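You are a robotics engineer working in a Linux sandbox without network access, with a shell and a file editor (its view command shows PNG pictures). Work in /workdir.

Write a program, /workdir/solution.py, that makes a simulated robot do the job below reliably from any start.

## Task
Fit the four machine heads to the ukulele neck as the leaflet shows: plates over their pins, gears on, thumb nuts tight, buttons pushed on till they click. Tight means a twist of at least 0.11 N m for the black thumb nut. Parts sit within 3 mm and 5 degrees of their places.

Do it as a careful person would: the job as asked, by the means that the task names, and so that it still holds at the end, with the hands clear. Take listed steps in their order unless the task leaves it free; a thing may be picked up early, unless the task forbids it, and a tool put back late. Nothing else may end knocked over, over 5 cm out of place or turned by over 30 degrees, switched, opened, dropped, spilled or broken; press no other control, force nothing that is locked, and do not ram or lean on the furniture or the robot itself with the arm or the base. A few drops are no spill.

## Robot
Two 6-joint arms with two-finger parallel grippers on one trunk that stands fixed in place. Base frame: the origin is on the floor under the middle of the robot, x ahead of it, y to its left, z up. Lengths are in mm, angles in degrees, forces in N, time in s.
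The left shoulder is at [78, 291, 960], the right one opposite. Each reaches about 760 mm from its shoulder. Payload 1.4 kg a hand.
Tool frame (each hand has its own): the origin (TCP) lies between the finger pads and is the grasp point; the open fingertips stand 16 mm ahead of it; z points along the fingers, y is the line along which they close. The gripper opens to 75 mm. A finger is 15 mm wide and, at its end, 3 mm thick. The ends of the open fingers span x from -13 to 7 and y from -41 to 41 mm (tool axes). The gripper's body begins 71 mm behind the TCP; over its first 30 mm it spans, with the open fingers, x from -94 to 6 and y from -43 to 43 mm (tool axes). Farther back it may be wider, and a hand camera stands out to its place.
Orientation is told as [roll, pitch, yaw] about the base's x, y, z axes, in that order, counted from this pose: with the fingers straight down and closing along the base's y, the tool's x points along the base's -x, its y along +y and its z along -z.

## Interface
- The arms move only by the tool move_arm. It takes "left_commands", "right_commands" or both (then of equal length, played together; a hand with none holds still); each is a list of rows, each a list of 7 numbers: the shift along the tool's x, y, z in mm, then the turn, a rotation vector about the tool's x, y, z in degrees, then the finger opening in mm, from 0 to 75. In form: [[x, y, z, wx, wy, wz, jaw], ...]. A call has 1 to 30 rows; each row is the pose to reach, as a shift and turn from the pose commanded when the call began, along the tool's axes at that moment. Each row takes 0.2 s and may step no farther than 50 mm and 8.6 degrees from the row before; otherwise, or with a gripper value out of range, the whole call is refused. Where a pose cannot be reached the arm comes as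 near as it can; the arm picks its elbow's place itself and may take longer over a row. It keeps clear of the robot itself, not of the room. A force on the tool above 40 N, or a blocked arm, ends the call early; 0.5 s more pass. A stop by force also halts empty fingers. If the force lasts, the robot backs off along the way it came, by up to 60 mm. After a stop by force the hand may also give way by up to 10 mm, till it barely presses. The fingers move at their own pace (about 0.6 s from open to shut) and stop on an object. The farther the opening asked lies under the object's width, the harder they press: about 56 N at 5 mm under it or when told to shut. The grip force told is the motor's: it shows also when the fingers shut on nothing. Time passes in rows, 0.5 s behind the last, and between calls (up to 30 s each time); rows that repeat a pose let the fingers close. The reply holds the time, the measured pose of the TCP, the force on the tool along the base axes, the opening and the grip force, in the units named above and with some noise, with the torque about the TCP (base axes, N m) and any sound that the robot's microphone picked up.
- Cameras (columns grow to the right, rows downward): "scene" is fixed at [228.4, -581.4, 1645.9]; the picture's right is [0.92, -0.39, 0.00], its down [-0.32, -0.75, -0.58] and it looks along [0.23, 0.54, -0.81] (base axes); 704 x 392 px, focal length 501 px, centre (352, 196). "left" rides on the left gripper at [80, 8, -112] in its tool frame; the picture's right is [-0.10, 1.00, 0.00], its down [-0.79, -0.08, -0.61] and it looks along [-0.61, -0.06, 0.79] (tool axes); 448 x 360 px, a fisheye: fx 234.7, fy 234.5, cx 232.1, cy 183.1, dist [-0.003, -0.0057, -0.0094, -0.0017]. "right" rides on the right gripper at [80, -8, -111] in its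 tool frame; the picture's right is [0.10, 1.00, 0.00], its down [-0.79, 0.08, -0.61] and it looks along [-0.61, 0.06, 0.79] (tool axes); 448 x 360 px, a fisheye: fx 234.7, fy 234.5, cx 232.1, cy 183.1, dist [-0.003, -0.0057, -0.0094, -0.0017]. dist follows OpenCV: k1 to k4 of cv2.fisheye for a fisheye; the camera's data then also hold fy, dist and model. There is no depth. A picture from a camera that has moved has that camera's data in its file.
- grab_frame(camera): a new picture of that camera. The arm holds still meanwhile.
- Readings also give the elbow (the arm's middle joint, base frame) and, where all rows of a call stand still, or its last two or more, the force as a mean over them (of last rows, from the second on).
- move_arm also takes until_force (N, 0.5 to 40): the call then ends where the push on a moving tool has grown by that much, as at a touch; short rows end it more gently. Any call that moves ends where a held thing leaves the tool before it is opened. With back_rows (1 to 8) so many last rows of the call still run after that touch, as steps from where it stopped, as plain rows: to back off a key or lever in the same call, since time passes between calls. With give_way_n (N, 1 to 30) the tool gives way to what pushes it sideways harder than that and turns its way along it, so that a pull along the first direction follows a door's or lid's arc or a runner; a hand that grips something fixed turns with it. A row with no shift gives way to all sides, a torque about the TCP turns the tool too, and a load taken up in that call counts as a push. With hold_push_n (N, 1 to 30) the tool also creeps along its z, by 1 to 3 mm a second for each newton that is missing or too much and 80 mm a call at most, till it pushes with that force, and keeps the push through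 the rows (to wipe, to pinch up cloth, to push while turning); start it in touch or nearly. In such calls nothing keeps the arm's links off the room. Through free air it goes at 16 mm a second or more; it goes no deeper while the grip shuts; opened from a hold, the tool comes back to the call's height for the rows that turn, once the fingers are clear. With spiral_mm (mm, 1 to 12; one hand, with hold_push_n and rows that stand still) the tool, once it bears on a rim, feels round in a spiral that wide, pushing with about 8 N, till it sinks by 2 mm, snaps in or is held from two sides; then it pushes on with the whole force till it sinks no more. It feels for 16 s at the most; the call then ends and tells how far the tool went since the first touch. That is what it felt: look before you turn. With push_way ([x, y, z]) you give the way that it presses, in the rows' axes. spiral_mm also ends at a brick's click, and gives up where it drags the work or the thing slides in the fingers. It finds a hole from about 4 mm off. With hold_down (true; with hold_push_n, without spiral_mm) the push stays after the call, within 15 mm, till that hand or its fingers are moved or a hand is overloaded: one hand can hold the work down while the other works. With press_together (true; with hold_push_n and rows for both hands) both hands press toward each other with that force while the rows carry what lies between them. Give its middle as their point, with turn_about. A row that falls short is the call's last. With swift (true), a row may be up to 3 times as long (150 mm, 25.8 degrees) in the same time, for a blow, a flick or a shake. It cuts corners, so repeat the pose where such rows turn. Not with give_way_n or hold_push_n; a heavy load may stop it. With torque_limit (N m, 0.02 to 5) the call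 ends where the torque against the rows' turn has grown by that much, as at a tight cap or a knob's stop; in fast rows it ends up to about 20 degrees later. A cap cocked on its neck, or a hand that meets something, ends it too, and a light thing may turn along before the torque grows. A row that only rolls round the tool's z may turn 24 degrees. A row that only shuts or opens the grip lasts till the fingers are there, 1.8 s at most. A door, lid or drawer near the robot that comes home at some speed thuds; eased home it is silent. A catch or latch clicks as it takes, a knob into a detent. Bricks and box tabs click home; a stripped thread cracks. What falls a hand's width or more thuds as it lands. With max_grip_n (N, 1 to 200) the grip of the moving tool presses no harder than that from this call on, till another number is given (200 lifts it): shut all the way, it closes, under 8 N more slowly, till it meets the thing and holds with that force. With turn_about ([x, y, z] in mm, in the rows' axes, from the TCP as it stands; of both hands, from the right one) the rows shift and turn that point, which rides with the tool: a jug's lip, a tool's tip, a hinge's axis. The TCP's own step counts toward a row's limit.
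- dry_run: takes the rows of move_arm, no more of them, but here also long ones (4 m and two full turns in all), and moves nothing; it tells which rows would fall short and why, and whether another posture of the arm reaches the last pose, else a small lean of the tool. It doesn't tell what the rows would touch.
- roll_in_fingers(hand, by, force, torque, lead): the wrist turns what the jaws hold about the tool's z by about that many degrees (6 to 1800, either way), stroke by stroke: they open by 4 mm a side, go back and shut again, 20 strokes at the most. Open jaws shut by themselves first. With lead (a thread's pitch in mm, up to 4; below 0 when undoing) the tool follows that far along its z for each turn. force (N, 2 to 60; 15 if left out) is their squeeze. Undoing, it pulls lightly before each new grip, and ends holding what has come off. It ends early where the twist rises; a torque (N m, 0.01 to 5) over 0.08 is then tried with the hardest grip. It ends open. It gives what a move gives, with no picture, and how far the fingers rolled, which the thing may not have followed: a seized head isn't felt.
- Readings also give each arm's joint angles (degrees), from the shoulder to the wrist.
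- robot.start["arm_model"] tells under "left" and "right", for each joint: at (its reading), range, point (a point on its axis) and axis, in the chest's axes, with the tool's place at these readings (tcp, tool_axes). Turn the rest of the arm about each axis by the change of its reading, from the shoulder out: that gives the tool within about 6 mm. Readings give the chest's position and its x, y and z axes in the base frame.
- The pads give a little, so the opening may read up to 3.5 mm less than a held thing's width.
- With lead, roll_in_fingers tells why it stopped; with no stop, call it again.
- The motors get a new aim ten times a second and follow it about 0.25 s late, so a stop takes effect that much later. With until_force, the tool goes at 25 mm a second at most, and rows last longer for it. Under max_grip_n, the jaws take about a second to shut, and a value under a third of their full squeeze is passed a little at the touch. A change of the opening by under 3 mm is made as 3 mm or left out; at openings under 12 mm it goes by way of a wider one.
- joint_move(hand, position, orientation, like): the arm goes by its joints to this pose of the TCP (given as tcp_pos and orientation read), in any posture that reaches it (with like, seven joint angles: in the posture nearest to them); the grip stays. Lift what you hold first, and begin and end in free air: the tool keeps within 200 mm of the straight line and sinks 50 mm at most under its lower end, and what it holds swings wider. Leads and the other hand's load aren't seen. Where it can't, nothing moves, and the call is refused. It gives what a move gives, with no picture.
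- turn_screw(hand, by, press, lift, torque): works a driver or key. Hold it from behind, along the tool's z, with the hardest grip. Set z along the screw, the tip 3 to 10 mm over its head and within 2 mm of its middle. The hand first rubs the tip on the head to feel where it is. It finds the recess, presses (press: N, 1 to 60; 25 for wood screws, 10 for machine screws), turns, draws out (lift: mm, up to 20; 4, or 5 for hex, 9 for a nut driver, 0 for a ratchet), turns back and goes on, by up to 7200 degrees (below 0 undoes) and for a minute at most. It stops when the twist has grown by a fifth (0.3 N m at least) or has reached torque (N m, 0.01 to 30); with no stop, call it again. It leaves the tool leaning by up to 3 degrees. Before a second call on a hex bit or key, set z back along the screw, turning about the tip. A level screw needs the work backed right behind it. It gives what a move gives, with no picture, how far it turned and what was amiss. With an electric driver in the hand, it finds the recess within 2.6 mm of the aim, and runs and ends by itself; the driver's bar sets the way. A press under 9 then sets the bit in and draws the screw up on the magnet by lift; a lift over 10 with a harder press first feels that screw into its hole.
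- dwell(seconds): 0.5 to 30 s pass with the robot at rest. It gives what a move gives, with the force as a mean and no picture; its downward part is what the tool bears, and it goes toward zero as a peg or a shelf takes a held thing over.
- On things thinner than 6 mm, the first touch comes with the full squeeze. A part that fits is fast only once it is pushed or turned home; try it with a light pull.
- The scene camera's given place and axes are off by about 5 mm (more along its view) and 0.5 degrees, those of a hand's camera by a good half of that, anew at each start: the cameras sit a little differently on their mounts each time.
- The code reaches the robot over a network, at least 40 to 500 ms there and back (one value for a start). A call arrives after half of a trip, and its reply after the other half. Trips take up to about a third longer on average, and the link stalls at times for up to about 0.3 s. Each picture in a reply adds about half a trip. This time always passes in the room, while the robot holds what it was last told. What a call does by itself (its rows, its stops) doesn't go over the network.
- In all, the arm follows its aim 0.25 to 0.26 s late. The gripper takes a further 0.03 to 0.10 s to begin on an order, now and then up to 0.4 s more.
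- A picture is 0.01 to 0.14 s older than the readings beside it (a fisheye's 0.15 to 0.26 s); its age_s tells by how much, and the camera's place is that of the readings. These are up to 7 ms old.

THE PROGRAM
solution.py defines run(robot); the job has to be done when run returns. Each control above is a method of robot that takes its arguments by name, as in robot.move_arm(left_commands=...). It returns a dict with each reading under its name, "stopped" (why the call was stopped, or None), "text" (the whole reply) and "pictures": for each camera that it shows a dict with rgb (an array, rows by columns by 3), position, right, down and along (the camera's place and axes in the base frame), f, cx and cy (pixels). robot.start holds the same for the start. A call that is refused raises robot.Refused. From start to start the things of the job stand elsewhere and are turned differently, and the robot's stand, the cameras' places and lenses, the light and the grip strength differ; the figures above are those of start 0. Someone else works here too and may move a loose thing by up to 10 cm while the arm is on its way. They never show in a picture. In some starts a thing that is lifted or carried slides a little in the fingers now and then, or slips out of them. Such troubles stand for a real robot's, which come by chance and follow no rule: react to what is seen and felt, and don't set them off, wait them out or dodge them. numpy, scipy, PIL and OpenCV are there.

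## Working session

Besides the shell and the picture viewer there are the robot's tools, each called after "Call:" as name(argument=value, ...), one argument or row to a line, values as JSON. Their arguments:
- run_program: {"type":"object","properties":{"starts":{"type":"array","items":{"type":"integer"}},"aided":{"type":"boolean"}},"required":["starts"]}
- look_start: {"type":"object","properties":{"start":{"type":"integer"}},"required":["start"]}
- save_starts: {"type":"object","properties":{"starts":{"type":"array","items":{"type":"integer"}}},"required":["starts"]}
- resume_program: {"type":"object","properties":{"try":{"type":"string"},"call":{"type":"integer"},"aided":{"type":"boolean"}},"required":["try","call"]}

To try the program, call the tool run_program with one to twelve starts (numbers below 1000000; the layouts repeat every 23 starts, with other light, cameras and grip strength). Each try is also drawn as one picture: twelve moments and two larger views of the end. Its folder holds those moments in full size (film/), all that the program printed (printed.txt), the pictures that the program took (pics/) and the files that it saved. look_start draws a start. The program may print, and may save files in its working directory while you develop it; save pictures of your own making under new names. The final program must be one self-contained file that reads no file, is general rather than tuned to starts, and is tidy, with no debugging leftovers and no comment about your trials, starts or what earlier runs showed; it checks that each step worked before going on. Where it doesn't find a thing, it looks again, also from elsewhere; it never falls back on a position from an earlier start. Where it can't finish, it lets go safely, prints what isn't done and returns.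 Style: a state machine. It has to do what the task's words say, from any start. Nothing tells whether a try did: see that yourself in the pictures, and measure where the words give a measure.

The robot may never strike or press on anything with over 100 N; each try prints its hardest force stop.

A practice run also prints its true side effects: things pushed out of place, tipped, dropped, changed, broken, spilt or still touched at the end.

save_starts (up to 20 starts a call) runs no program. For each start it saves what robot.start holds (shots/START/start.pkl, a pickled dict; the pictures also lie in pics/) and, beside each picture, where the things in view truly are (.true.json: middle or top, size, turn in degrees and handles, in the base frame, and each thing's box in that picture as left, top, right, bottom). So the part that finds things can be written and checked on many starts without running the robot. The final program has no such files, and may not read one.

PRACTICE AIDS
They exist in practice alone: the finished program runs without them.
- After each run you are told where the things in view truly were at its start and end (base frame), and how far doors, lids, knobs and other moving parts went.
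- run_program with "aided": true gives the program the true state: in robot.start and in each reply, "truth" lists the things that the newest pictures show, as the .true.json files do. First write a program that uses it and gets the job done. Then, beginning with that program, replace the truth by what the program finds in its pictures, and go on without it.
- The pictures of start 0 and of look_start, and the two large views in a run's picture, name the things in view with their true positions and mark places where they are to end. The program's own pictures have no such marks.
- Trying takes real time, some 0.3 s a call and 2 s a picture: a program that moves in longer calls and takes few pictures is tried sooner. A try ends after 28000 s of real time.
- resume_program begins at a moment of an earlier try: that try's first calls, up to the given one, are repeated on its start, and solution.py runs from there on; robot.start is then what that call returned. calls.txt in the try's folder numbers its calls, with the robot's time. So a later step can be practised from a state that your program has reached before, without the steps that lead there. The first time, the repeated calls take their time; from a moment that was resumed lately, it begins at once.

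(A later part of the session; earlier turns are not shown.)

```bash
cd /workdir && cat dev/src/90_machine.py
```

```text
# --------------------------------------------------------------------------- the state machine

@dataclass
class Step:
    """One part to fit on one seat. Its part is the one that sits there so far."""
    kind: str
    seat: int
    part: Thing = None
    done: bool = False
    setbacks: float = 0


class Job:
    """Each state is a method that does one thing, checks it and returns the next state."""

    PATIENCE = 12

    def __init__(self, robot):
        self.shop = Shop(robot)
        self.steps = {(kind, seat): Step(kind, seat) for kind in KINDS for seat in range(len(SEATS))}
        self.step, self.arm = self.steps["plate", 0], self.shop.arms[0]
        self.part = self.stray = self.plan = self.goal = self.turner = self.leaflet_place = None
        self.aside, self.mishaps, self.pushes_left = False, 0, 3

    def run(self):
        state = self.survey
        while state is not None:
            note("STATE", state.__name__)  # dev
            try:
                state = state()
            except Trouble as trouble:
                print(f"{state.__name__}: {trouble}")
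                note("TROUBLE", trouble)  # dev
                state = self.after_trouble(state)

    def after_trouble(self, state):
        if state == self.finish:
            return self.report
        if state not in (self.survey, self.recover, self.put_back):
            self.setback(1)
            return self.recover
        self.mishaps += 1
        if self.mishaps >= 4:
            return self.finish
        return self.survey if state == self.survey else self.recover

    def setback(self, weight):
        if not self.aside:
            self.step.setbacks += weight
        if self.part is not None:
            self.part.balks += weight

    @property
    def home(self):
        """Where the present step's part belongs, in the neck's frame."""
        plate = self.steps["plate", self.step.seat].part
        if self.step.kind == "button" and plate is not None:
            return button_home(self.shop, plate)
        return SEATS[self.step.seat] @ frame(KINDS[self.step.kind].home)

    def is_due(self, step):
        below = list(KINDS)[:list(KINDS).index(step.kind)]
        return not step.done and step.setbacks < self.PATIENCE and all(self.steps[kind, step.seat].done for kind in below)

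    def lacking(self, kind):
        return sum(step.kind == kind and step.part is None for step in self.steps.values())

    def likeliest(self, kind, trust=LIKELY):
        """The loose parts of a kind that are still needed."""
        return sorted(self.shop.loose([kind], trust), key=lambda part: 0.05 * part.balks - part.trust)[:self.lacking(kind)]

    def is_in_the_way(self, part):
        """A part that has fallen on the headstock is, and one that the shafts will shut in."""
        shop = self.shop
        if not shop.on_bench(part):
            return True
        return not shop.fitted and part.balks < 3 and shop.beside_neck(part.middle) < 70 and taking_costs(shop, part, True).min() > 14

    def drop_false_finds(self, needed):
        """What seems to lie on the headstock, but is one too many or can never be grasped, is a glint of the fittings."""
        shop = self.shop
        for part in shop.loose(KINDS, 0):
            if not shop.on_bench(part) and (part not in needed or part.balks >= 6):
                shop.parts.remove(part)

    # ---- getting ready

    def survey(self):
        shop = self.shop

        def unsure():
            return [kind for kind in KINDS if len(shop.loose([kind], 0.7)) < self.lacking(kind)]

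        survey(shop)
        take_stock(shop, shop.survey, KINDS, shop.neck.pose[:3, 3], 480)
        if unsure():
            look_all_over(shop, unsure(), lambda found: not unsure())
        note("SURVEYED", *[(part.kind, round(float(part.trust), 2), *part.middle[:2].round().tolist()) for part in shop.parts])  # dev
        shop.heights, self.leaflet_place = Heights(shop), shop.leaflet.middle
        return self.choose

    def make_room(self):
        """The leaflet may stand too close behind the neck for a hand to get at the far shafts. It may go back by 42 mm."""
        shop = self.shop
        homes = shop.neck.pose @ np.array(SEATS[2:]) @ frame(KINDS["button"].home)
        most = 42 - np.linalg.norm(shop.leaflet.middle - self.leaflet_place)
        distance = sum(wanted_room(shop, button, homes, most) for button in self.likeliest("button")[:1])
        self.pushes_left = self.pushes_left - 1 if distance else 0
        if distance:
            self.arm, hand = plan_push(shop, distance)
            push_leaflet(shop, self.arm, hand, distance)
        return self.choose

    def choose(self):
        """Take up the next step, once what is in the way has been moved aside."""
        shop, self.mishaps, self.stray = self.shop, 0, None
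        if self.pushes_left:
            return self.make_room
        step = self.step = next((step for step in self.steps.values() if self.is_due(step)), None)
        if step is None:
            return self.finish
        needed = [part for kind in KINDS for part in self.likeliest(kind)]
        self.drop_false_finds(needed)
        cramped = [part for part in needed if part in shop.parts and self.is_in_the_way(part)]
        self.aside = len(cramped) > 1 or any(part.kind != step.kind or not shop.on_bench(part) for part in cramped)
        if self.aside:
            self.part = min(cramped, key=lambda part: min(taking_costs(shop, part).min(), 50) + 20 * (part.kind == step.kind))
            self.step = self.steps[self.part.kind, np.argmin([np.linalg.norm(offset(shop, self.part, seat)[:2]) for seat in SEATS])]
            return self.approach
        self.part = step.part
        if step.part is not None:
            return self.check

        def bother(part):
            direct = plan_move(shop, part, shop.neck.pose @ self.home, stops=False).cost
            return min(direct, 40) + min(taking_costs(shop, part).min(), 30) + 10 * (part.balks - part.trust)

        trust = np.interp(step.setbacks, (2.5, 3, 6), (LIKELY, 0.42, 0.3))
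        self.part = min(cramped or self.likeliest(step.kind, trust), key=bother, default=None)
        return self.search if self.part is None else self.approach

    # ---- finding

    def search(self):
        """No part of the kind is known any more: look over the whole bench again."""
        self.setback(1)
        if not look_all_over(self.shop, [self.step.kind], bool):
            self.setback(2)
            print(f"search: no {KINDS[self.step.kind].name} is to be seen")
        return self.choose

    def approach(self):
        """Hover over the part and make sure of its kind and its pose."""
        shop, part = self.shop, self.part
        if self.step.setbacks >= self.PATIENCE and not self.aside:
            return self.choose
        shop.heights.leave_out([part] if part.trust > LIKELY else [])
        plan = self.plan = plan_fetch(shop, part, shop.neck.pose @ self.home, self.aside)
        if isinstance(plan, Slide):
            note("SLIDE", part.middle, plan.cost, plan.shift, plan.aside)  # dev
            if plan.cost < 30 or part.balks:
                return self.slide_out
            self.setback(0.5)  # moving the other parts first may clear a better way
            return self.choose
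        note("PLAN", part.kind, "aside" if self.aside else self.step.seat, part.middle, plan.grasp.arm.side, plan.grasp.turn, plan.grasp.tilt, plan.direct, plan.cost, plan.taking, "nip" if plan.goal is None else plan.goal[:3, 3], plan.grasp.cant, plan.grasp.beyond)  # dev
        if not np.isfinite(plan.taking) and traits(part).is_round and shop.on_bench(part):
            return self.fetch_rake
        if not np.isfinite(plan.cost):
            raise Trouble(f"no hand can take the {KINDS[part.kind].name} to its place")
        return self.hover(plan.grasp.arm, plan.grasp.pose(part), HOVER, plan.grasp.opening) or self.pick

    def hover(self, arm, hand, height, opening):
        """Go over the part and look. Returns the state to go on with if it doesn't lie as planned.

        The hand's pose counts as a miss until it has worked."""
        shop, part, before, shape = self.shop, self.part, self.part.pose, self.part.shape
        self.arm = arm
        shop.park(shop.other(arm))
        shop.misses.append(hand)
        shop.travel(arm, raised(hand, height), opening)
        if not confirm(shop, shop.look(arm), part):
            return self.find_again
        change = twist_of(inverse(before) @ part.pose)
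        if np.linalg.norm(change[:3]) > 15 or abs(change[5]) > 12 or part.shape is not shape:
            shop.misses.pop()
            self.setback(0.25)
            return self.choose if self.aside else self.approach
        return None

    def find_again(self):
        """The part does not show where it was: look round that place. If it is there after all, it is shy."""
        shop, part, place = self.shop, self.part, self.part.middle
        self.setback(0.5)
        shop.parts.remove(part)
        self.part = None
        for other in newly_found(shop, part.kind, place):
            other.balks = part.balks
            other.is_shy = np.linalg.norm(other.middle - place) < 8 and other.trust > 0.6
        return self.choose

    # ---- moving parts

    def slide_out(self):
        """No hand gets round the part where it lies: slide it out with a fingertip."""
        self.setback(0.5)
        instead = self.hover(self.plan.arm, self.plan.hand, 22, 0)
        if instead is None:
            slide(self.shop, self.part, self.plan)
            self.shop.misses.pop()
        return instead or self.choose

    def fetch_rake(self):
        """Not even a fingertip gets at the part: take a loose plate, whose shaft reaches farther."""
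        self.plan, plate = plan_rake(self.shop, self.part)
        self.setback(0.4)
        self.stray, self.part, self.aside, grasp = self.part, plate, True, self.plan.grasp
        note("RAKE", plate.middle, grasp.arm.side, grasp.turn, grasp.tilt, self.plan.direct, self.plan.cost)  # dev
        return self.hover(grasp.arm, grasp.pose(plate), HOVER, grasp.opening) or self.pick

    def sweep_out(self):
        sweep(self.shop, self.arm, self.stray)
        set_down(self.shop, self.arm, resting_place(self.shop, self.arm))
        self.part = self.stray
        return self.find_again

    def pick(self):
        shop, part, plan, is_round = self.shop, self.part, self.plan, traits(self.part).is_round
        self.goal = None if plan.goal is None or part.is_tipped else plan.goal @ spin(2, plan.grasp.turn * is_round)
        if plan.direct:
            self.goal = self.home @ spin(2, yaw_of(inverse(shop.neck.pose @ self.home) @ self.goal) * is_round)
        pick(shop, part, plan.grasp)
        shop.misses.pop()
        if self.is_fast(6):
            return self.release
        lift_off(shop, self.arm)
        check_hold(shop, self.arm)
        if not plan.direct:
            return self.restage
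        return self.bring if self.stray is None else self.sweep_out

    def is_fast(self, within):
        """Draw the held part off its post or shaft, if it is that near to it. True if it doesn't come."""
        off = offset(self.shop, self.part, self.home)
        return np.linalg.norm(off[:2]) < within and abs(off[2]) < 25 and not draw_off(self.shop, self.arm, self.home)

    def restage(self):
        """Lay the part down where it can be taken in a better way."""
        set_down(self.shop, self.arm, resting_place(self.shop, self.arm) if self.goal is None else self.goal)
        self.setback(0.4)
        return self.choose if self.aside else self.approach

    def bring(self):
        shop, arm = self.shop, self.arm
        entry = self.goal @ frame(KINDS[self.part.kind].entry)
        shop.travel(arm, hand_for(arm, shop.neck.pose @ raised(entry, 12)))
        line_up(shop, arm, entry)
        return self.push_on if self.part.kind == "button" else self.put_on

    # ---- fitting

    def put_on(self):
        thread(self.shop, self.arm, self.goal)
        if self.part.kind != "nut":
            sink(self.shop, self.arm, self.goal)
        return self.release

    def push_on(self):
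        pusher = ButtonPusher(self.shop, self.arm, self.steps["plate", self.step.seat].part)
        pusher.enter()
        pusher.push()
        return self.release

    def release(self):
        self.step.part = self.part
        self.shop.fitted.add((self.step.kind, self.step.seat))
        let_go(self.shop, self.arm, self.shop.neck, KINDS[self.part.kind].opening - 3)
        return self.check

    def check(self):
        """See whether the part sits in its place. A button has told so by its click."""
        return self.accept if self.part.kind == "button" or inspect(self.shop, self.arm, self.part, self.home) else self.look_closer

    def look_closer(self):
        """The part does not show in its place: find it anew from all round. It may sit well after all."""
        shop, lost = self.shop, self.part
        self.setback(1)
        shop.parts.remove(lost)
        self.part = self.step.part = None
        for part in newly_found(shop, lost.kind, carry(shop.neck.pose @ self.home, (0, 0, 0))):
            part.balks = lost.balks
            if sits_well(shop, part, self.home):
                self.part = self.step.part = part
                return self.accept
        print(f"check: the {KINDS[lost.kind].name} is not in its place")
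        return self.choose

    def accept(self):
        shop, part = self.shop, self.part
        height = np.clip(offset(shop, part, self.home)[2], 0, KINDS[part.kind].rest)
        part.put(shop.neck, raised(self.home, height), slack_of(part, ON_SEAT))
        if part.kind == "nut":
            self.turner = NutTurner(shop, part, self.steps["plate", self.step.seat].part, SEATS[self.step.seat])
            return self.run_down
        if part.kind == "gear":
            shop.landmarks.append(part)
        self.step.done = True
        return self.choose

    def run_down(self):
        self.arm = self.turner.arm
        self.turner.arrive()
        return self.tighten if self.turner.run_down() else self.straighten

    def straighten(self):
        """The plate has turned on its pin: set it square while the nut is still loose."""
        arm, hand = plan_straightening(self.shop, SEATS[self.step.seat])
        if arm is not None:
            self.arm = arm
            straighten(self.shop, arm, hand)
        return self.run_down

    def tighten(self):
        if not any(self.turner.tighten() for _ in range(3)):
            raise Trouble("the thumb nut does not get tight")
        self.turner.sight()
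        self.step.done = True
        return self.choose

    # ---- troubles and the end

    def recover(self):
        """Free the hand, and lay down or find again what it held."""
        shop, arm = self.shop, self.arm
        if holds(arm):
            return self.put_back
        lost = arm.held is not None
        if lost or shop.clearance(arm, arm.model.q, arm.gap) < 8:
            let_go(shop, arm, shop.bench, max(arm.gap, KINDS[self.step.kind].opening) if arm.gap > 1.5 else 6)
        if lost:
            lay(shop, self.part, self.part.pose, 1)
        return self.find_again if self.part is not None and self.part.parent is shop.bench and (lost or self.part.balks > 1) else self.choose

    def put_back(self):
        """Take the held part off the neck, if it comes off, and lay it on the bench."""
        shop, arm = self.shop, self.arm
        if self.is_fast(25):
            return self.release
        arm.lift(15)
        set_down(shop, arm, resting_place(shop, arm))
        return self.choose

    def finish(self):
        for arm in self.shop.arms:
            if holds(arm):
                set_down(self.shop, arm, resting_place(self.shop, arm))
            self.shop.park(arm)
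        return self.report

    def report(self):
        undone = [f"{KINDS[step.kind].name} {step.seat + 1}" for step in self.steps.values() if not step.done]
        print("Not done: " + ", ".join(undone) if undone else "All four machine heads are fitted.")


def run(robot):
    Job(robot).run()
```

```bash
cd /workdir && cat dev/src/73_parts.py dev/src/86_stock.py dev/src/75_survey.py
```

```text
# ------------------------------------------------------------------------------- finding parts

@dataclass
class Find:
    """A loose part that the pictures show."""
    kind: str
    shape: Shape
    pose: np.ndarray
    support: float = 0.0
    snugness: float = 0.0

    @property
    def middle(self):
        return carry(self.pose, self.shape.middle)


# For each kind: the radius that it fills on the bench and the ring round it that it leaves free.
BLOBS = {"plate": (14, 30, 36), "gear": (9, 16, 21), "nut": (7, 14, 19), "button": (10, 18, 23)}


def blobs(shop, views, kind, centre, reach, level):
    """Places at a level where the views have a patch of this kind's colour and size, best first."""
    steps = span(reach + 40, 2.0)
    cells = grid(centre[0] + steps, centre[1] + steps, [level + (2 if kind == "plate" else 5)])
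    total, count = np.zeros((2, len(cells)), np.float32)
    for view in views:
        near = np.flatnonzero(np.linalg.norm(cells - view.camera[:3, 3], axis=1) < 600)
        colour, shown = view.colours(cells[near])
        weight = shown * unscreened(shop, view.camera[:3, 3], cells[near]) * (300 / np.linalg.norm(cells[near] - view.camera[:3, 3], axis=1)) ** 4
        if kind == "plate":
            total[near] += weight * (1 - likeness("bench", colour)) * (1 - likeness("wood", colour)) * ramp(colour[:, 1], 0.08, -0.02)
        else:
            total[near] += weight * likeness(SHAPES[kind].solids[0].material, colour)
        count[near] += weight
    share, seen = ((value / (count + 0.01)).reshape(len(steps), -1) for value in (total, count))
    inner, low, high = BLOBS[kind]
    radii = np.linalg.norm(grid(span(high, 2.0), span(high, 2.0)), axis=1).reshape(len(span(high, 2.0)), -1)
    disc, ring = ((mask / mask.sum()).astype(np.float32) for mask in (radii <= inner, (radii >= low) & (radii <= high)))
    merit = cv2.filter2D(share, -1, disc) / np.maximum(cv2.filter2D(seen, -1, disc), 0.8) - cv2.filter2D(share, -1, ring)
    peaks = np.flatnonzero((merit > 0.3) & (merit == cv2.dilate(merit, np.ones((inner + 1, inner + 1), np.uint8))))
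    peaks = peaks[np.abs(cells[peaks, :2] - centre[:2]).max(1) <= reach]
    return cells[peaks[np.argsort(-merit.ravel()[peaks])]]


def likely_places(shop, views, kind, centre, reach):
    """Where a part of a kind may lie: on the bench round a place, or fallen on the headstock."""
    low = blobs(shop, views, kind, centre, reach, shop.bench.pose[2, 3])
    behind_leaflet = box_distance(carry(inverse(shop.leaflet.pose), low)[:, :2], (0, -210), (999, 210)) < 0
    over_top = shop.heights.at(shop.heights.spread(~shop.heights.top), low) < 25
    taken, high = [part.middle for part in shop.fitted_parts(kind)], []
    for level in (2, 12):
        for place in blobs(shop, views, kind, shop.neck.pose[:3, 3], 100, shop.neck.pose[2, 3] + level):
            if shop.on_headstock(place) and all(np.linalg.norm((place - other)[:2]) > 11 for other in taken + high):
                high.append(place)
    return [*low[(shop.beside_neck(low) > -4) & over_top & ~behind_leaflet][:14], *high[:5]]


def fit_lying(trackers, poses, turns):
    """The pose on the bench, near one of those given, that suits the pictures best, and its sightings."""
    shifts = np.pad(grid(span(5, 1.7), span(5, 1.7)), ((0, 0), (0, 4)))
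    cov, fits = np.diag(np.square([2.5, 2.5, 0.5, 0.1, 0.1, 8 * turns])), []
    for pose in best_trials(trackers[:2], poses, shifts)[:5]:
        sightings = [(tracker.fit(into @ pose, into @ pose, cov, (3, 2, 1.5)), into) for tracker, into in trackers]
        sightings = [(sighting, twist_of(inverse(into @ pose) @ sighting.pose)) for sighting, into in sightings if sighting.count >= 12]
        if sightings:
            twist = np.average([twist for _, twist in sightings], axis=0, weights=[sighting.count ** 2 for sighting, _ in sightings])
            fits.append((pose @ twisted(twist * (1, 1, 0, 0, 0, 1)), [sighting for sighting, _ in sightings]))
    return fits


def fit_perched(trackers, poses, turns):
    """Like fit_lying on the headstock, where a part may lean and lie high. Only all pictures together tell its depth."""
    shifts = np.pad(grid(span(9, 3), span(9, 3), (0, 4, 8, 12, 16)), ((0, 0), (0, 3)))
    random, fits = np.random.default_rng(0), []
    for pose in best_trials(trackers, poses, shifts)[:2]:
        spread = np.diag(np.square([2.5, 2.5, 3, 12, 12, 10 * turns]))
        for _ in range(4):
            twists = random.multivariate_normal(np.zeros(6), spread, 300, check_valid="ignore")
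            best = twists[np.argsort(-sum(tracker.scores(into @ pose, twists) for tracker, into in trackers))[:20]]
            pose, spread = pose @ twisted(best.mean(0)), np.cov(best.T) + 0.1 * spread
        cov = np.diag(np.square([0.8, 0.8, 0.8, 3, 3, 3 * turns]))
        for _ in range(2):
            sightings = [tracker.fit(into @ pose, into @ pose, cov, (3, 2, 1.5)) for tracker, into in trackers]
            pull = sum(sighting.information @ twist_of(inverse(into @ pose) @ sighting.pose) - sighting.pull
                       for sighting, (_, into) in zip(sightings, trackers))
            pose = pose @ twisted(np.linalg.solve(np.eye(6) + cov @ sum(sighting.information for sighting in sightings), cov @ pull))
        fits.append((pose, sightings))
    return fits


def best_trials(trackers, poses, shifts):
    """Each pose moved by the shift that suits the pictures best, the best pose first."""
    merits = np.array([sum(tracker.scores(into @ pose, shifts, 2.0) for tracker, into in trackers) for pose in poses])
    return (poses @ twisted(shifts[merits.argmax(1)]))[np.argsort(-merits.max(1))]


def identify(shop, views, kind, place, shape):
    """Fit a shape with its origin near a place, in the nearest views that show it."""
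    known, perched = shop.part_at(place, kind), shop.on_headstock(place)
    views = sorted((view for view in views if view.colours(place[None])[1][0] and (view.anchored or not perched)), key=lambda view: (
        not unscreened(shop, view.camera[:3, 3], place[None] + (0, 0, 2))[0], np.linalg.norm(view.camera[:3, 3] - place)))
    trackers = [(shop.tracker(view, shape, known), inverse(view.camera)) for view in views[:4]]
    yaws = np.arange(0, 180, 15) if shape is TIPPED_SHAPES.get(kind) else np.arange(0, 360, 360 if KINDS[kind].is_round else 10)
    poses = flat(*place[:2], (shop.neck if perched else shop.bench).pose[2, 3]) @ spin(2, yaws)
    finds = [Find(kind, shape, flat(*place))]
    for pose, sightings in (fit_perched if perched else fit_lying)(trackers, poses, len(yaws) > 1) if trackers else []:
        if perched and shop.overlap(shape, pose) > 3:
            continue
        marks = [(sighting.support, sighting.snugness) for sighting in sightings]
        finds.append(Find(kind, shape, pose, *np.average(marks, axis=0, weights=[sighting.count ** 2 + 1 for sighting in sightings])))
    return max(finds, key=lambda find: find.snugness)


def appraise(shop, views, kind, place, was_tipped=False):
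    """Like identify. What has newly come to a place may lie on its side; what a taller cap fits better is no nut."""
    find = identify(shop, views, kind, place, SHAPES[kind])
    is_new = shop.on_headstock(place) or shop.heights.at(shop.heights.bare, place)
    if was_tipped or kind in TIPPED_SHAPES and find.support < 0.9 and is_new:
        tipped = identify(shop, views, kind, place, TIPPED_SHAPES[kind])
        if tipped.snugness > find.snugness + (-0.08 if was_tipped else 0.08) and tipped.support > 0.6:
            find = tipped
    if kind == "nut" and not shop.on_headstock(place) and identify(shop, views, kind, place, TALL_CAP).snugness > find.snugness:
        find.support *= 0.33
    return find


def detect(shop, views, kinds, centre, reach):
    """The parts that the views show round a place, the surest first, no two in one spot."""
    finds = [appraise(shop, views, kind, place) for kind in kinds for place in likely_places(shop, views, kind, centre, reach)]
    kept = []
    for find in sorted(finds, key=lambda find: -find.support):
        apart = all(np.linalg.norm(find.middle - other.middle) > (16 if find.kind == other.kind == "nut" else 22) for other in kept)
        local = carry(inverse(shop.neck.pose), find.middle)
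        at_straps = box_distance(local[:2], *CRADLE) < 4 and local[1] < -110
        doubled = any(np.linalg.norm((find.pose - part.pose)[:2, 3]) < 8 for part in shop.fitted_parts(find.kind))
        if apart and not at_straps and not doubled and find.support > (0.6 if shop.on_headstock(find.middle) else 0.3):
            kept.append(find)
    return kept


# ------------------------------------------------------------------------------- keeping stock

LIKELY = 0.55  # the trust above which a find is taken for a part


def adopt(shop, part, find, doubt):
    part.kind, part.shape = find.kind, find.shape
    lay(shop, part, find.pose, doubt)


def take_stock(shop, views, kinds, centre, reach):
    """Note the parts that the views show round a place. Returns the likely ones among them."""
    found = []
    for find in detect(shop, views, kinds, centre, reach):
        part = shop.part_at(find.middle, find.kind)
        if part is None or part in found:
            part = Thing(shop.belief, find.kind, find.shape, shop.bench, np.eye(4), np.zeros(6))
            shop.parts.append(part)
        elif part.parent is not shop.bench or (part.kind != find.kind and part.trust > find.support):
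            continue
        part.trust = find.support
        adopt(shop, part, find, 1)
        found.append(part)
    shop.heights.leave_out(shop.loose(KINDS, 0.6))
    return [part for part in found if part.trust > LIKELY]


def look_round(shop, kinds, centre, reach, enough):
    """Take new views round a place, with one arm and then the other, until they show enough."""
    cells = bench_cells(shop)
    cells = cells[np.linalg.norm(cells[:, :2] - centre[:2], axis=1) < reach]
    wanted, views, found = np.full(len(cells), 3.0), [], []
    for arm in shop.nearest_first(centre):
        shop.park(shop.other(arm))
        if shop.beside_neck(centre) < 40:
            views += orbit(shop, arm, (150, 190), 95, 3)
        views += cover(shop, arm, cells, wanted, 2 + reach // 150, shop.random.uniform(110, 190))
        found = take_stock(shop, views, kinds, centre, reach)
        note("FOUND", *[(part.kind, round(float(part.trust), 2), *part.middle[:2].round().tolist()) for part in found])  # dev
        if enough(found):
            break
    return found


def look_all_over(shop, kinds, enough):
    """Look first where the headstock hides the bench, then over all of it. Returns whether that has shown enough."""
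    return any(enough(look_round(shop, kinds, shop.neck.pose[:3, 3], reach, enough)) for reach in (150, 480))


def newly_found(shop, kind, place):
    """Look round a place for parts of a kind that were not known."""
    known = shop.loose([kind])

    def new(found):
        return [part for part in found if part not in known]

    return new(look_round(shop, [kind], place, 150, new))


def confirm(shop, view, part, doubt=1):
    """Make sure from close by that a part lies where it is thought to, which way up, and how it is turned."""
    if not shop.shows(view, part):
        return part.is_shy
    if not shop.on_bench(part):
        return shop.measure(view, part, 0.4) or part.is_shy
    seen = shop.measure(view, part, slack=doubt * lying_doubt(shop, part)) or part.kind == "gear" and shop.measure(view, part, 0.3)
    if not view.colours(part.pose[None, :3, 3])[1][0]:
        return seen or part.is_shy
    find = appraise(shop, [view], part.kind, part.pose[:3, 3], part.is_tipped)
    note("confirm", part.kind, find.support, find.snugness, twist_of(inverse(part.pose) @ find.pose), find.shape is part.shape)  # dev
    turned = not traits(part).is_round and abs(wrap(yaw_of(find.pose) - yaw_of(part.pose))) > 15
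    if (turned or find.shape is not part.shape) and find.support > 0.7:
        adopt(shop, part, find, 0.5)
    return find.support > (0.35 * (part.kind != "gear") if seen else 0.6) or part.is_shy


def resting_place(shop, arm):
    """A pose on a bare spot of the bench to which the hand can bring what it holds.

    A part that was taken on its side is leaned so far that it falls flat."""
    part = arm.held
    spots = free_spots(shop, part)
    options = grid(np.arange(len(spots)), HEADINGS, (-55, -42, 42, 55) if part.is_tipped else [0])
    middle = frame(part.shape.middle)
    poses = spot_poses(shop, part, spots, options) @ middle @ spin(1, options[:, 2]) @ inverse(middle)
    poses[:, 2, 3] += shop.bench.pose[2, 3] - carry(poses, part.shape.corners)[..., 2].min(-1)
    hands = hand_for(arm, poses)
    cost = awkwardness(shop, arm, [hands, raised(hands, HOVER)], traits(part).opening, part)
    if not np.isfinite(cost.min(initial=np.inf)):
        raise Trouble("there is no place to lay the part down")
    return poses[(cost + np.linalg.norm(twist_of(inverse(arm.pose) @ hands), axis=1) / 100 - np.abs(options[:, 2]) / 5).argmin()]


# -------------------------------------------------------------------------------------- survey

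def find_neck(shop):
    """Look about from high up and match the neck's shape to the mahogany that shows."""
    views = []
    for inward, turn in ((-5, 0), (30, 10), (10, -35), (25, 45)):
        for arm in shop.arms:
            way = -np.sign(arm.linkage.foot[1])
            shop.travel(arm, lookout(arm, way * inward, 250, 50, 18, way * turn), 75)
            views.append(shop.look(arm))
            shop.measure_fingers(views[-1])
        if len(views) >= 4:
            merit, x, y, z, yaw = max(match_neck(views, z) for z in arm.linkage.foot[2] - np.arange(120, 241, 30))
            trace("neck", merit, x, y, z, yaw)  # dev
            if merit > 0.4:
                shop.bench = Thing(shop.belief, "bench", None, None, flat(0, 0, z - NECK_HEIGHT), [0, 0, 25, 0, 0, 0])
                shop.neck = Thing(shop.belief, "neck", NECK, shop.bench, flat(x, y, NECK_HEIGHT, yaw), [25, 25, 0.2, 0.05, 0.05, 5])
                return views
    raise Trouble("the neck is not to be seen")


def match_neck(views, z):
    cells = grid(np.arange(100, 900, 6), np.arange(-700, 700, 6), [z])
    total, count = np.zeros((2, len(cells)), np.float32)
    for view in views:
        colour, shown = view.colours(cells)
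        weight = shown / np.linalg.norm(cells - view.camera[:3, 3], axis=1) ** 4 * 400 ** 4
        total += weight * likeness("wood", colour) * ramp(colour[:, 1], 0.25, 0.15)
        count += weight
    wood = (total / (count + 0.05)).reshape(134, 234)
    best = []
    for yaw in range(-90, 91, 5):
        stencil = np.zeros((121, 121), np.uint8)
        for outline in (HEADSTOCK, grid((-22, 22), (-330, -100))[[0, 1, 3, 2]]):
            corners = carry(spin(2, yaw), np.c_[outline, 0 * outline[:, 0]])[:, 1::-1] / 6 + 60
            cv2.fillConvexPoly(stencil, cv2.convexHull(np.round(corners).astype(np.int32)), 1)
        rim = cv2.dilate(stencil, np.ones((11, 11), np.uint8)) - stencil
        merit = cv2.filter2D(wood, -1, (stencil / stencil.sum() - rim / rim.sum()).astype(np.float32), borderType=cv2.BORDER_CONSTANT)
        best.append((merit.max(), *cells[merit.argmax()], yaw))
    return max(best)


def find_leaflet(shop):
    """Find the plane behind the neck in which all views agree on the leaflet's print, then its edges."""
    def poses(options):
        return shop.neck.pose @ frame(np.c_[options[:, :2], np.full(len(options), -NECK_HEIGHT)]) @ spin(2, options[:, 2])

    def best(options, count):
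        marks = (np.array([sample(view.detail, view.picture.project(carry(into @ pose, sheet))) for view, into in views])
                 for pose in poses(options))
        return options[np.argsort([(mark ** 2).sum() - (mark.sum(0) ** 2).sum() for mark in marks])[:count]]

    views = [(view, inverse(view.camera)) for view in shop.survey]
    sheet = carry(spin(1, 30), grid([0], span(220, 6), np.arange(70, 290, 6)))
    coarse = best(grid(np.arange(25, 200, 6), [-110], span(22, 2)), 5)
    middle = poses(best(np.vstack([option + grid(span(4, 1.4), [0], span(1.2, 0.6)) for option in coarse]), 1))[0]
    twists = np.outer(span(180, 3), np.eye(6)[1])
    merit = sum(shop.tracker(view, LEAFLET, shop.leaflet).sparse_scores(into @ middle, twists) for view, into in views)
    local = inverse(shop.bench.pose) @ middle @ twisted(twists[np.argmax(merit)])
    shop.leaflet = Thing(shop.belief, "leaflet", LEAFLET, shop.bench, local, [2, 3, 0, 0, 0, 0.5])
    trace("leaflet", twist_of(shop.leaflet.seen_from(shop.neck)), merit.max())  # dev


def viewpoints(shop, arm, target, distances, lowest):
    """Postures, clear of everything, from which the camera has the target well in view."""
    options = grid(distances, span(105, 15), np.arange(-20, 41, 10))
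    gaze = unit(np.array([0, -0.28, 1.0]))
    points = carry(arm.model.mount, options[:, :1] * gaze)
    poses = hand_pose(target, bearing(target - arm.linkage.foot) + options[:, 1], options[:, 2], points)
    q = arm.model.joints_for(poses)
    tips = carry(poses, TIP)
    fit = (arm.linkage.spare(q) > 6) & (tips[:, 2] > shop.bench.pose[2, 3] + lowest)
    fit[fit] = shop.clearance(arm, q[fit], 75) > 25
    return poses[fit], options[fit]


def orbit(shop, arm, distances, lowest, count):
    """Take views of the headstock from postures that differ as much as they can, until so many have shown it."""
    taken, views = [], []
    for _ in range(count + 2):
        poses, options = viewpoints(shop, arm, shop.neck.pose[:3, 3], distances, lowest)
        if sum(view.anchored for view in views) == count or not len(poses):
            break
        marks = options / (60, 60, 18)
        if taken:
            merit = np.linalg.norm(marks[:, None] - taken, axis=2).min(1) - 0.5 * marks[:, 0] - 0.3 * np.abs(marks[:, 1])
        else:
            merit = -np.abs(marks[:, 1]) - 0.5 * marks[:, 0]
        taken.append(marks[merit.argmax()])
        shop.travel(arm, poses[merit.argmax()], 75)
        views.append(shop.look(arm))
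    return views


def cover(shop, arm, cells, wanted, count, height=190):
    """Take the views that show most of the cells; wanted tells how many more views each needs."""
    options = grid(span(75, 15), np.arange(200, 601, 50), (-15, 0, 15, 30), span(120, 30))
    poses = lookout(arm, options[:, 0], options[:, 1], shop.bench.pose[2, 3] + height - arm.linkage.foot[2], options[:, 2], options[:, 3])
    q = arm.model.joints_for(poses)
    local = carry(inverse(shop.neck.pose) @ poses, (0, 0, 0))
    fit = (arm.linkage.spare(q) > 6) & (np.abs(local[:, 1]) < 330) & (local[:, 0] < 90)
    fit[fit] = shop.clearance(arm, q[fit], 75) > 30
    poses, sample_view = poses[fit], next(view for view in shop.survey if view.model is arm.model)
    worth = []
    for camera in poses @ arm.model.mount:
        shown = sample(sample_view.open_pixels, sample_view.picture.project(carry(inverse(camera), cells))) > 0.5
        shown[shown] = unscreened(shop, camera[:3, 3], cells[shown], margin=3)
        worth.append(shown * ramp(np.linalg.norm(cells - camera[:3, 3], axis=1), 560, 380))
    worth, views = np.array(worth), []
    for _ in range(count * (len(poses) > 0)):
        gains = worth @ np.maximum(wanted, 0) ** 2
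        best = gains.argmax()
        if gains[best] < 0.02 * len(cells):
            break
        wanted -= worth[best]
        shop.travel(arm, poses[best], 75)
        views.append(shop.look(arm))
        worth[np.linalg.norm((poses @ arm.model.mount - poses[best] @ arm.model.mount)[:, :3, 3], axis=1) < 60] = 0
    return views


def bench_cells(shop):
    """Points all over the part of the bench that the arms can get at, and thicker where the headstock hides it."""
    cells, close = (carry(shop.neck.pose, grid(span(x, 22 / density), span(y, 30 / density), [4 - NECK_HEIGHT]))
                    for x, y, density in ((320, 440, 1), (60, 110, 3)))
    cells = np.vstack([cells, close[shop.beside_neck(close) < 14]])
    reach = np.min([np.linalg.norm(cells[:, :2] - arm.linkage.foot[:2], axis=1) for arm in shop.arms], axis=0)
    return cells[(reach < 760) & (shop.distances(cells) > 0) & (shop.beside_neck(cells) > 4)]


def survey(shop):
    shop.neck = shop.leaflet = None
    for arm in shop.arms:
        arm.model.forget()
    lookouts = find_neck(shop)
    shop.survey = []
    arms = shop.nearest_first(shop.neck.pose[:3, 3])
    for arm in arms:
        shop.park(shop.other(arm))
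        shop.survey += orbit(shop, arm, (260, 320, 400, 500), 190, 3)
        if not any(view.anchored and view.model is arm.model for view in shop.survey):
            raise Trouble(f"the {arm.side} camera does not make out the headstock")
    shop.survey += lookouts
    find_leaflet(shop)
    cells = bench_cells(shop)
    wanted = np.full(len(cells), 3.0)
    for arm in arms[::-1]:
        shop.park(shop.other(arm))
        shop.survey += orbit(shop, arm, (180, 220), 95, 2)
        shop.survey += cover(shop, arm, cells, wanted, 5)
    find_leaflet(shop)
    shop.heights = Heights(shop)
```

```bash
cd /workdir && cat dev/x_guard.py dev/build.py; sed -n 1,80p dev/hook.py 2>/dev/null; ls dev
```

```text
_after=Job.after_trouble;_choose=Job.choose
def _guard(self):
    t=_LOG[-1][2].get('t',0)
    return getattr(self,'n',0)>8 or t>4200
def after_trouble(self,state):
    self.n=getattr(self,'n',0)+1
    return self.report if _guard(self) else _after(self,state)
def choose(self):
    return self.finish if _guard(self) else _choose(self)
Job.after_trouble=after_trouble;Job.choose=choose
import sys,glob,re
def source(extra=(),dev=True,upto='99'):
    s=''.join(open(f).read() for f in sorted(glob.glob('/workdir/dev/src/*.py')) if f.split('/')[-1][:2]<=upto)
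    if not dev: return ''.join(l for l in s.splitlines(True) if not l.rstrip().endswith('# dev'))
    return s+''.join('\n\n'+open(f).read() for f in extra)
if __name__=='__main__':
    a=sys.argv[1:]
    open('/workdir/solution.py','w').write(source(dev=False) if a==['final'] else source(a+['/workdir/dev/hook.py']))
import pickle as _pickle, traceback as _tb, time as _time
_LOG=[];_NOTES=open('notes.txt','w')
def note(*a):
    print(f'[{len(_LOG)} t={_LOG[-1][2].get("t",0) if _LOG and _LOG[-1][2] else 0:.0f}]',*[np.round(x,2) if isinstance(x,(np.ndarray,float)) else x for x in a],file=_NOTES,flush=True)
def trace(tag,*a):
    if tag=='sight':
        name,tr,g,off,cov,sur,good=a
        if g.count>=8: note('  see',name,'ok' if good else 'NO',f'sup {g.support:.2f} n {g.count} sur {sur:.1f}',off)
    else: note(tag,*a)
class _Rec:
    def __init__(s,r): s._r=r;s.start=r.start;s.Refused=r.Refused
    def __getattr__(s,name):
        def call(**k):
            try: out=getattr(s._r,name)(**k)
            except s._r.Refused as e:
                _LOG.append((name,k,{'refused':str(e)}));raise
            rec={a:b for a,b in out.items() if a!='pictures'}
            if out.get('pictures'): rec['pictures']={c:{a:b for a,b in p.items() if a!='rgb'} for c,p in out['pictures'].items()}
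            if 't' not in rec and _LOG: rec['t']=_LOG[-1][2].get('t',0)
            _LOG.append((name,k,rec));return out
        return call
_run=run
def run(robot):
    np.set_printoptions(suppress=True,precision=2,linewidth=200)
    t0=_time.process_time()
    try: _run(_Rec(robot))
    finally:
        _pickle.dump((robot.start,_LOG),open('log.pkl','wb'))
        print(f'cpu {_time.process_time()-t0:.0f}')
base.py
build.py
cache.py
cachev.py
cal.py
cases.py
dump.py
e1.py
e2.py
ed.py
endtruth.py
fake.py
geo.py
hook.py
inhand.py
lib.py
map.py
mock.py
mont.py
n.sh
nuthist.py
nuts.py
passive.py
pics.py
puts.py
refresh.py
replay.py
slides.py
slips.py
src
t1.py
t10.py
t11.py
t12.py
t13.py
t14.py
t15.py
t16.py
t17.py
t2.py
t20.py
t21.py
t22.py
t23.py
t24.py
t25.py
t26.py
t27.py
t28.py
t29.py
t3.py
t30.py
t31.py
t32.py
t33.py
t34.py
t4.py
t5.py
t6.py
t7.py
t8.py
t9.py
times.py
v.py
w.py
x_all.py
x_bed.py
x_cramp.py
x_dith.py
x_exp.py
x_fit.py
x_guard.py
x_nut.py
x_push.py
x_ramp.py
x_servo.py
x_skew.py
x_slide.py
x_survey.py
x_sweep.py
yaws.py
```

```bash
cd /workdir && cp -r dev/src bak/src_037 && python3 dev/build.py dev/x_guard.py && python3 -m py_compile solution.py
```

```text
(no output)
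```

Call:
run_program(
  starts=[39,40,42,44],
  aided=true,
)

```text
start 39: the program ran to its end; ended at 2752 s after 920 calls; force stops 0; side effects: none; picture: runs/037_start39/film.png
truly, at the start (base frame, mm): machine head middle [363.0, -50.0, 746.0], turned -76.0 degrees; brass gear middle [251.0, -148.0, 744.0], turned -23.0 degrees; machine head middle [326.0, -129.0, 746.0], turned -92.0 degrees; brass gear middle [362.0, 30.0, 744.0], turned 28.0 degrees; machine head middle [269.0, -256.0, 746.0], turned -70.0 degrees; machine head middle [323.0, -339.0, 746.0], turned -66.0 degrees; brass gear middle [314.0, 179.0, 744.0], turned -84.0 degrees; black thumb nut middle [520.0, 162.0, 745.0], turned -112.0 degrees; tuning button middle [264.0, 141.0, 744.0], turned -50.0 degrees; black thumb nut middle [387.0, 144.0, 745.0], turned -149.0 degrees; tuning button middle [246.0, 82.0, 744.0], turned -130.0 degrees; black thumb nut middle [387.0, -232.0, 745.0], turned -15.0 degrees; tuning button middle [299.0, -19.0, 744.0], turned -92.0 degrees; black thumb nut middle [320.0, 100.0, 745.0], turned 127.0 degrees; tuning button middle [277.0, -73.0, 744.0], turned -84.0 degrees; lamp jewel middle [302.0, 230.0, 751.0], turned -90.0 degrees
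truly, at the end (base frame, mm): machine head middle [410.0, -7.0, 796.0], turned -90.0 degrees; brass gear middle [422.0, -6.0, 797.0], turned 5.0 degrees; machine head middle [479.0, -5.0, 796.0], turned 90.0 degrees; brass gear middle [422.0, -74.0, 797.0], turned -34.0 degrees; machine head middle [479.0, -73.0, 796.0], turned 90.0 degrees; brass gear middle [468.0, -7.0, 797.0], turned -131.0 degrees; machine head middle [410.0, -76.0, 796.0], turned -90.0 degrees; brass gear middle [468.0, -74.0, 797.0], turned 94.0 degrees; black thumb nut middle [468.0, -6.0, 806.0], turned 159.0 degrees; tuning button middle [511.0, 11.0, 797.0], turned 90.0 degrees; black thumb nut middle [422.0, -74.0, 806.0], turned 120.0 degrees; tuning button middle [379.0, -91.0, 797.0], turned -90.0 degrees; black thumb nut middle [468.0, -74.0, 806.0], turned 55.0 degrees; tuning button middle [378.0, -23.0, 797.0], turned -90.0 degrees; black thumb nut middle [422.0, -6.0, 806.0], turned 24.0 degrees; tuning button middle [511.0, -57.0, 797.0], turned 90.0 degrees
check: the brass gear is not in its place
All four machine heads are fitted.
cpu 189

start 40: the program ran to its end; ended at 2892 s after 999 calls; force stops 0; side effects: none; picture: runs/037_start40/film.png
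truly, at the start (base frame, mm): machine head middle [447.0, -117.0, 746.0], turned -53.0 degrees; brass gear middle [363.0, -125.0, 744.0], turned 3.0 degrees; machine head middle [392.0, -207.0, 746.0], turned -95.0 degrees; brass gear middle [639.0, 160.0, 744.0], turned -124.0 degrees; machine head middle [403.0, -280.0, 746.0], turned -76.0 degrees; brass gear middle [435.0, 122.0, 744.0], turned -47.0 degrees; machine head middle [452.0, -358.0, 746.0], turned -99.0 degrees; brass gear middle [322.0, 55.0, 744.0], turned -33.0 degrees; black thumb nut middle [368.0, 192.0, 745.0], turned -160.0 degrees; tuning button middle [379.0, 136.0, 744.0], turned -99.0 degrees; black thumb nut middle [477.0, -19.0, 745.0], turned -26.0 degrees; tuning button middle [393.0, 48.0, 744.0], turned -126.0 degrees; black thumb nut middle [578.0, 98.0, 745.0], turned -103.0 degrees; tuning button middle [421.0, -4.0, 744.0], turned -66.0 degrees; black thumb nut middle [331.0, -82.0, 745.0], turned -116.0 degrees; tuning button middle [362.0, -18.0, 744.0], turned -78.0 degrees
truly, at the end (base frame, mm): machine head middle [579.0, -73.0, 796.0], turned 91.0 degrees; brass gear middle [522.0, -6.0, 797.0], turned -76.0 degrees; machine head middle [580.0, -5.0, 796.0], turned 88.0 degrees; brass gear middle [568.0, -6.0, 797.0], turned 155.0 degrees; machine head middle [511.0, -8.0, 796.0], turned -89.0 degrees; brass gear middle [568.0, -74.0, 797.0], turned -1.0 degrees; machine head middle [510.0, -75.0, 796.0], turned -91.0 degrees; brass gear middle [522.0, -74.0, 797.0], turned 39.0 degrees; black thumb nut middle [522.0, -74.0, 806.0], turned 147.0 degrees; tuning button middle [612.0, 9.0, 797.0], turned 88.0 degrees; black thumb nut middle [568.0, -74.0, 806.0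], turned -16.0 degrees; tuning button middle [478.0, -91.0, 797.0], turned -91.0 degrees; black thumb nut middle [568.0, -6.0, 806.0], turned -102.0 degrees; tuning button middle [611.0, -57.0, 797.0], turned 91.0 degrees; black thumb nut middle [522.0, -6.0, 806.0], turned -109.0 degrees; tuning button middle [479.0, -24.0, 797.0], turned -89.0 degrees
bring: the right arm ended early: stopped in row 3 (right hand): the held thing left the tool; the commanded pose is now the measured one
bring: the left arm ended early: stopped in row 11 (left hand): the held thing left the tool; the commanded pose is now the measured one
All four machine heads are fitted.
cpu 216

start 42: the program ran to its end; ended at 3331 s after 1067 calls; force stops 0; side effects: none; picture: runs/037_start42/film.png
truly, at the start (base frame, mm): machine head middle [323.0, -178.0, 746.0], turned -82.0 degrees; brass gear middle [412.0, 90.0, 744.0], turned -113.0 degrees; machine head middle [323.0, -253.0, 746.0], turned -98.0 degrees; brass gear middle [214.0, -155.0, 744.0], turned -109.0 degrees; machine head middle [276.0, -319.0, 746.0], turned -95.0 degrees; brass gear middle [513.0, -129.0, 744.0], turned -168.0 degrees; machine head middle [333.0, -395.0, 746.0], turned -84.0 degrees; brass gear middle [348.0, -41.0, 744.0], turned -107.0 degrees; black thumb nut middle [341.0, 26.0, 745.0], turned -152.0 degrees; tuning button middle [355.0, 80.0, 744.0], turned -70.0 degrees; black thumb nut middle [305.0, 108.0, 745.0], turned -61.0 degrees; tuning button middle [276.0, 23.0, 744.0], turned -108.0 degrees; black thumb nut middle [372.0, -113.0, 745.0], turned 151.0 degrees; tuning button middle [271.0, -33.0, 744.0], turned -85.0 degrees; black thumb nut middle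 [516.0, 94.0, 745.0], turned 51.0 degrees; tuning button middle [268.0, -97.0, 744.0], turned -68.0 degrees
truly, at the end (base frame, mm): machine head middle [410.0, -57.0, 796.0], turned -91.0 degrees; brass gear middle [422.0, -56.0, 797.0], turned 175.0 degrees; machine head middle [480.0, -55.0, 796.0], turned 87.0 degrees; brass gear middle [468.0, -56.0, 797.0], turned 66.0 degrees; machine head middle [480.0, -123.0, 796.0], turned 90.0 degrees; brass gear middle [468.0, -124.0, 797.0], turned 161.0 degrees; machine head middle [410.0, -125.0, 796.0], turned -90.0 degrees; brass gear middle [422.0, -124.0, 797.0], turned -149.0 degrees; black thumb nut middle [468.0, -56.0, 806.0], turned -23.0 degrees; tuning button middle [378.0, -73.0, 797.0], turned -91.0 degrees; black thumb nut middle [422.0, -56.0, 806.0], turned -139.0 degrees; tuning button middle [378.0, -141.0, 797.0], turned -90.0 degrees; black thumb nut middle [468.0, -124.0, 806.0], turned -97.0 degrees; tuning button middle [512.0, -107.0, 797.0], turned 90.0 degrees; black thumb nut middle [422.0, -124.0, 806.0], turned 9.0 degrees; tuning button middle [513.0, -41.0, 797.0], turned 87.0 degrees
pick: the fingers came down on top of something
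bring: the right arm ended early: stopped in row 7 (right hand): the held thing left the tool; the commanded pose is now the measured one
All four machine heads are fitted.
cpu 288

start 44: the program ran to its end; ended at 2782 s after 894 calls; force stops 5, the hardest at 42 N; side effects: none; picture: runs/037_start44/film.png
truly, at the start (base frame, mm): machine head middle [412.0, -129.0, 746.0], turned -84.0 degrees; brass gear middle [595.0, -116.0, 744.0], turned 84.0 degrees; machine head middle [436.0, -210.0, 746.0], turned -99.0 degrees; brass gear middle [551.0, 82.0, 744.0], turned 9.0 degrees; machine head middle [458.0, -282.0, 746.0], turned -101.0 degrees; brass gear middle [434.0, -1.0, 744.0], turned -155.0 degrees; machine head middle [421.0, -351.0, 746.0], turned -101.0 degrees; brass gear middle [326.0, -198.0, 744.0], turned 170.0 degrees; black thumb nut middle [495.0, -117.0, 745.0], turned 31.0 degrees; tuning button middle [456.0, 161.0, 744.0], turned -48.0 degrees; black thumb nut middle [498.0, -184.0, 745.0], turned 40.0 degrees; tuning button middle [446.0, -65.0, 744.0], turned -128.0 degrees; black thumb nut middle [651.0, 137.0, 745.0], turned -46.0 degrees; tuning button middle [387.0, -16.0, 744.0], turned -80.0 degrees; black thumb nut middle [433.0, 55.0, 745.0], turned -2.0 degrees; tuning button middle [335.0, -105.0, 744.0], turned -77.0 degrees
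truly, at the end (base frame, mm): machine head middle [510.0, -7.0, 796.0], turned -90.0 degrees; brass gear middle [568.0, -74.0, 797.0], turned 100.0 degrees; machine head middle [511.0, -77.0, 796.0], turned -85.0 degrees; brass gear middle [568.0, -6.0, 797.0], turned 24.0 degrees; machine head middle [579.0, -72.0, 797.0], turned 93.0 degrees; brass gear middle [522.0, -74.0, 797.0], turned -138.0 degrees; machine head middle [580.0, -5.0, 796.0], turned 90.0 degrees; brass gear middle [522.0, -6.0, 797.0], turned 177.0 degrees; black thumb nut middle [495.0, -117.0, 745.0], turned 31.0 degrees; tuning button middle [456.0, 161.0, 744.0], turned -48.0 degrees; black thumb nut middle [568.0, -6.0, 806.0], turned 75.0 degrees; tuning button middle [446.0, -65.0, 744.0], turned -128.0 degrees; black thumb nut middle [522.0, -74.0, 806.0], turned -92.0 degrees; tuning button middle [387.0, -16.0, 744.0], turned -80.0 degrees; black thumb nut middle [522.0, -6.0, 806.0], turned 1.0 degrees; tuning button middle [335.0, -105.0, 744.0], turned -77.0 degrees
approach: the right arm ended early: stopped in row 12 (right hand): the force on the tool passed its limit at 40 N (the readings are from after the stop); the commanded pose is now the measured one
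pick: the right arm ended early: stopped in row 7 (right hand): the force on the tool passed its limit at 41 N (the readings are from after the stop); the commanded pose is now the measured one
pick: the fingers do not get round the thumb nut
pick: the fingers do not get round the brass gear
pick: the fingers came down on top of something
pick: the right arm ended early: stopped in row 12 (right hand): the force on the tool passed its limit at 42 N (the readings are from after the stop); the commanded pose is now the measured one
pick: the right arm ended early: stopped in row 7 (right hand): the force on the tool passed its limit at 42 N (the readings are from after the stop); the commanded pose is now the measured one
pick: the fingers came down on top of something
pick: the right arm ended early: stopped in row 14 (right hand): the force on the tool passed its limit at 41 N (the readings are from after the stop); the commanded pose is now the measured one
Not done: thumb nut 4, tuning button 1, tuning button 2, tuning button 3, tuning button 4
cpu 493
```

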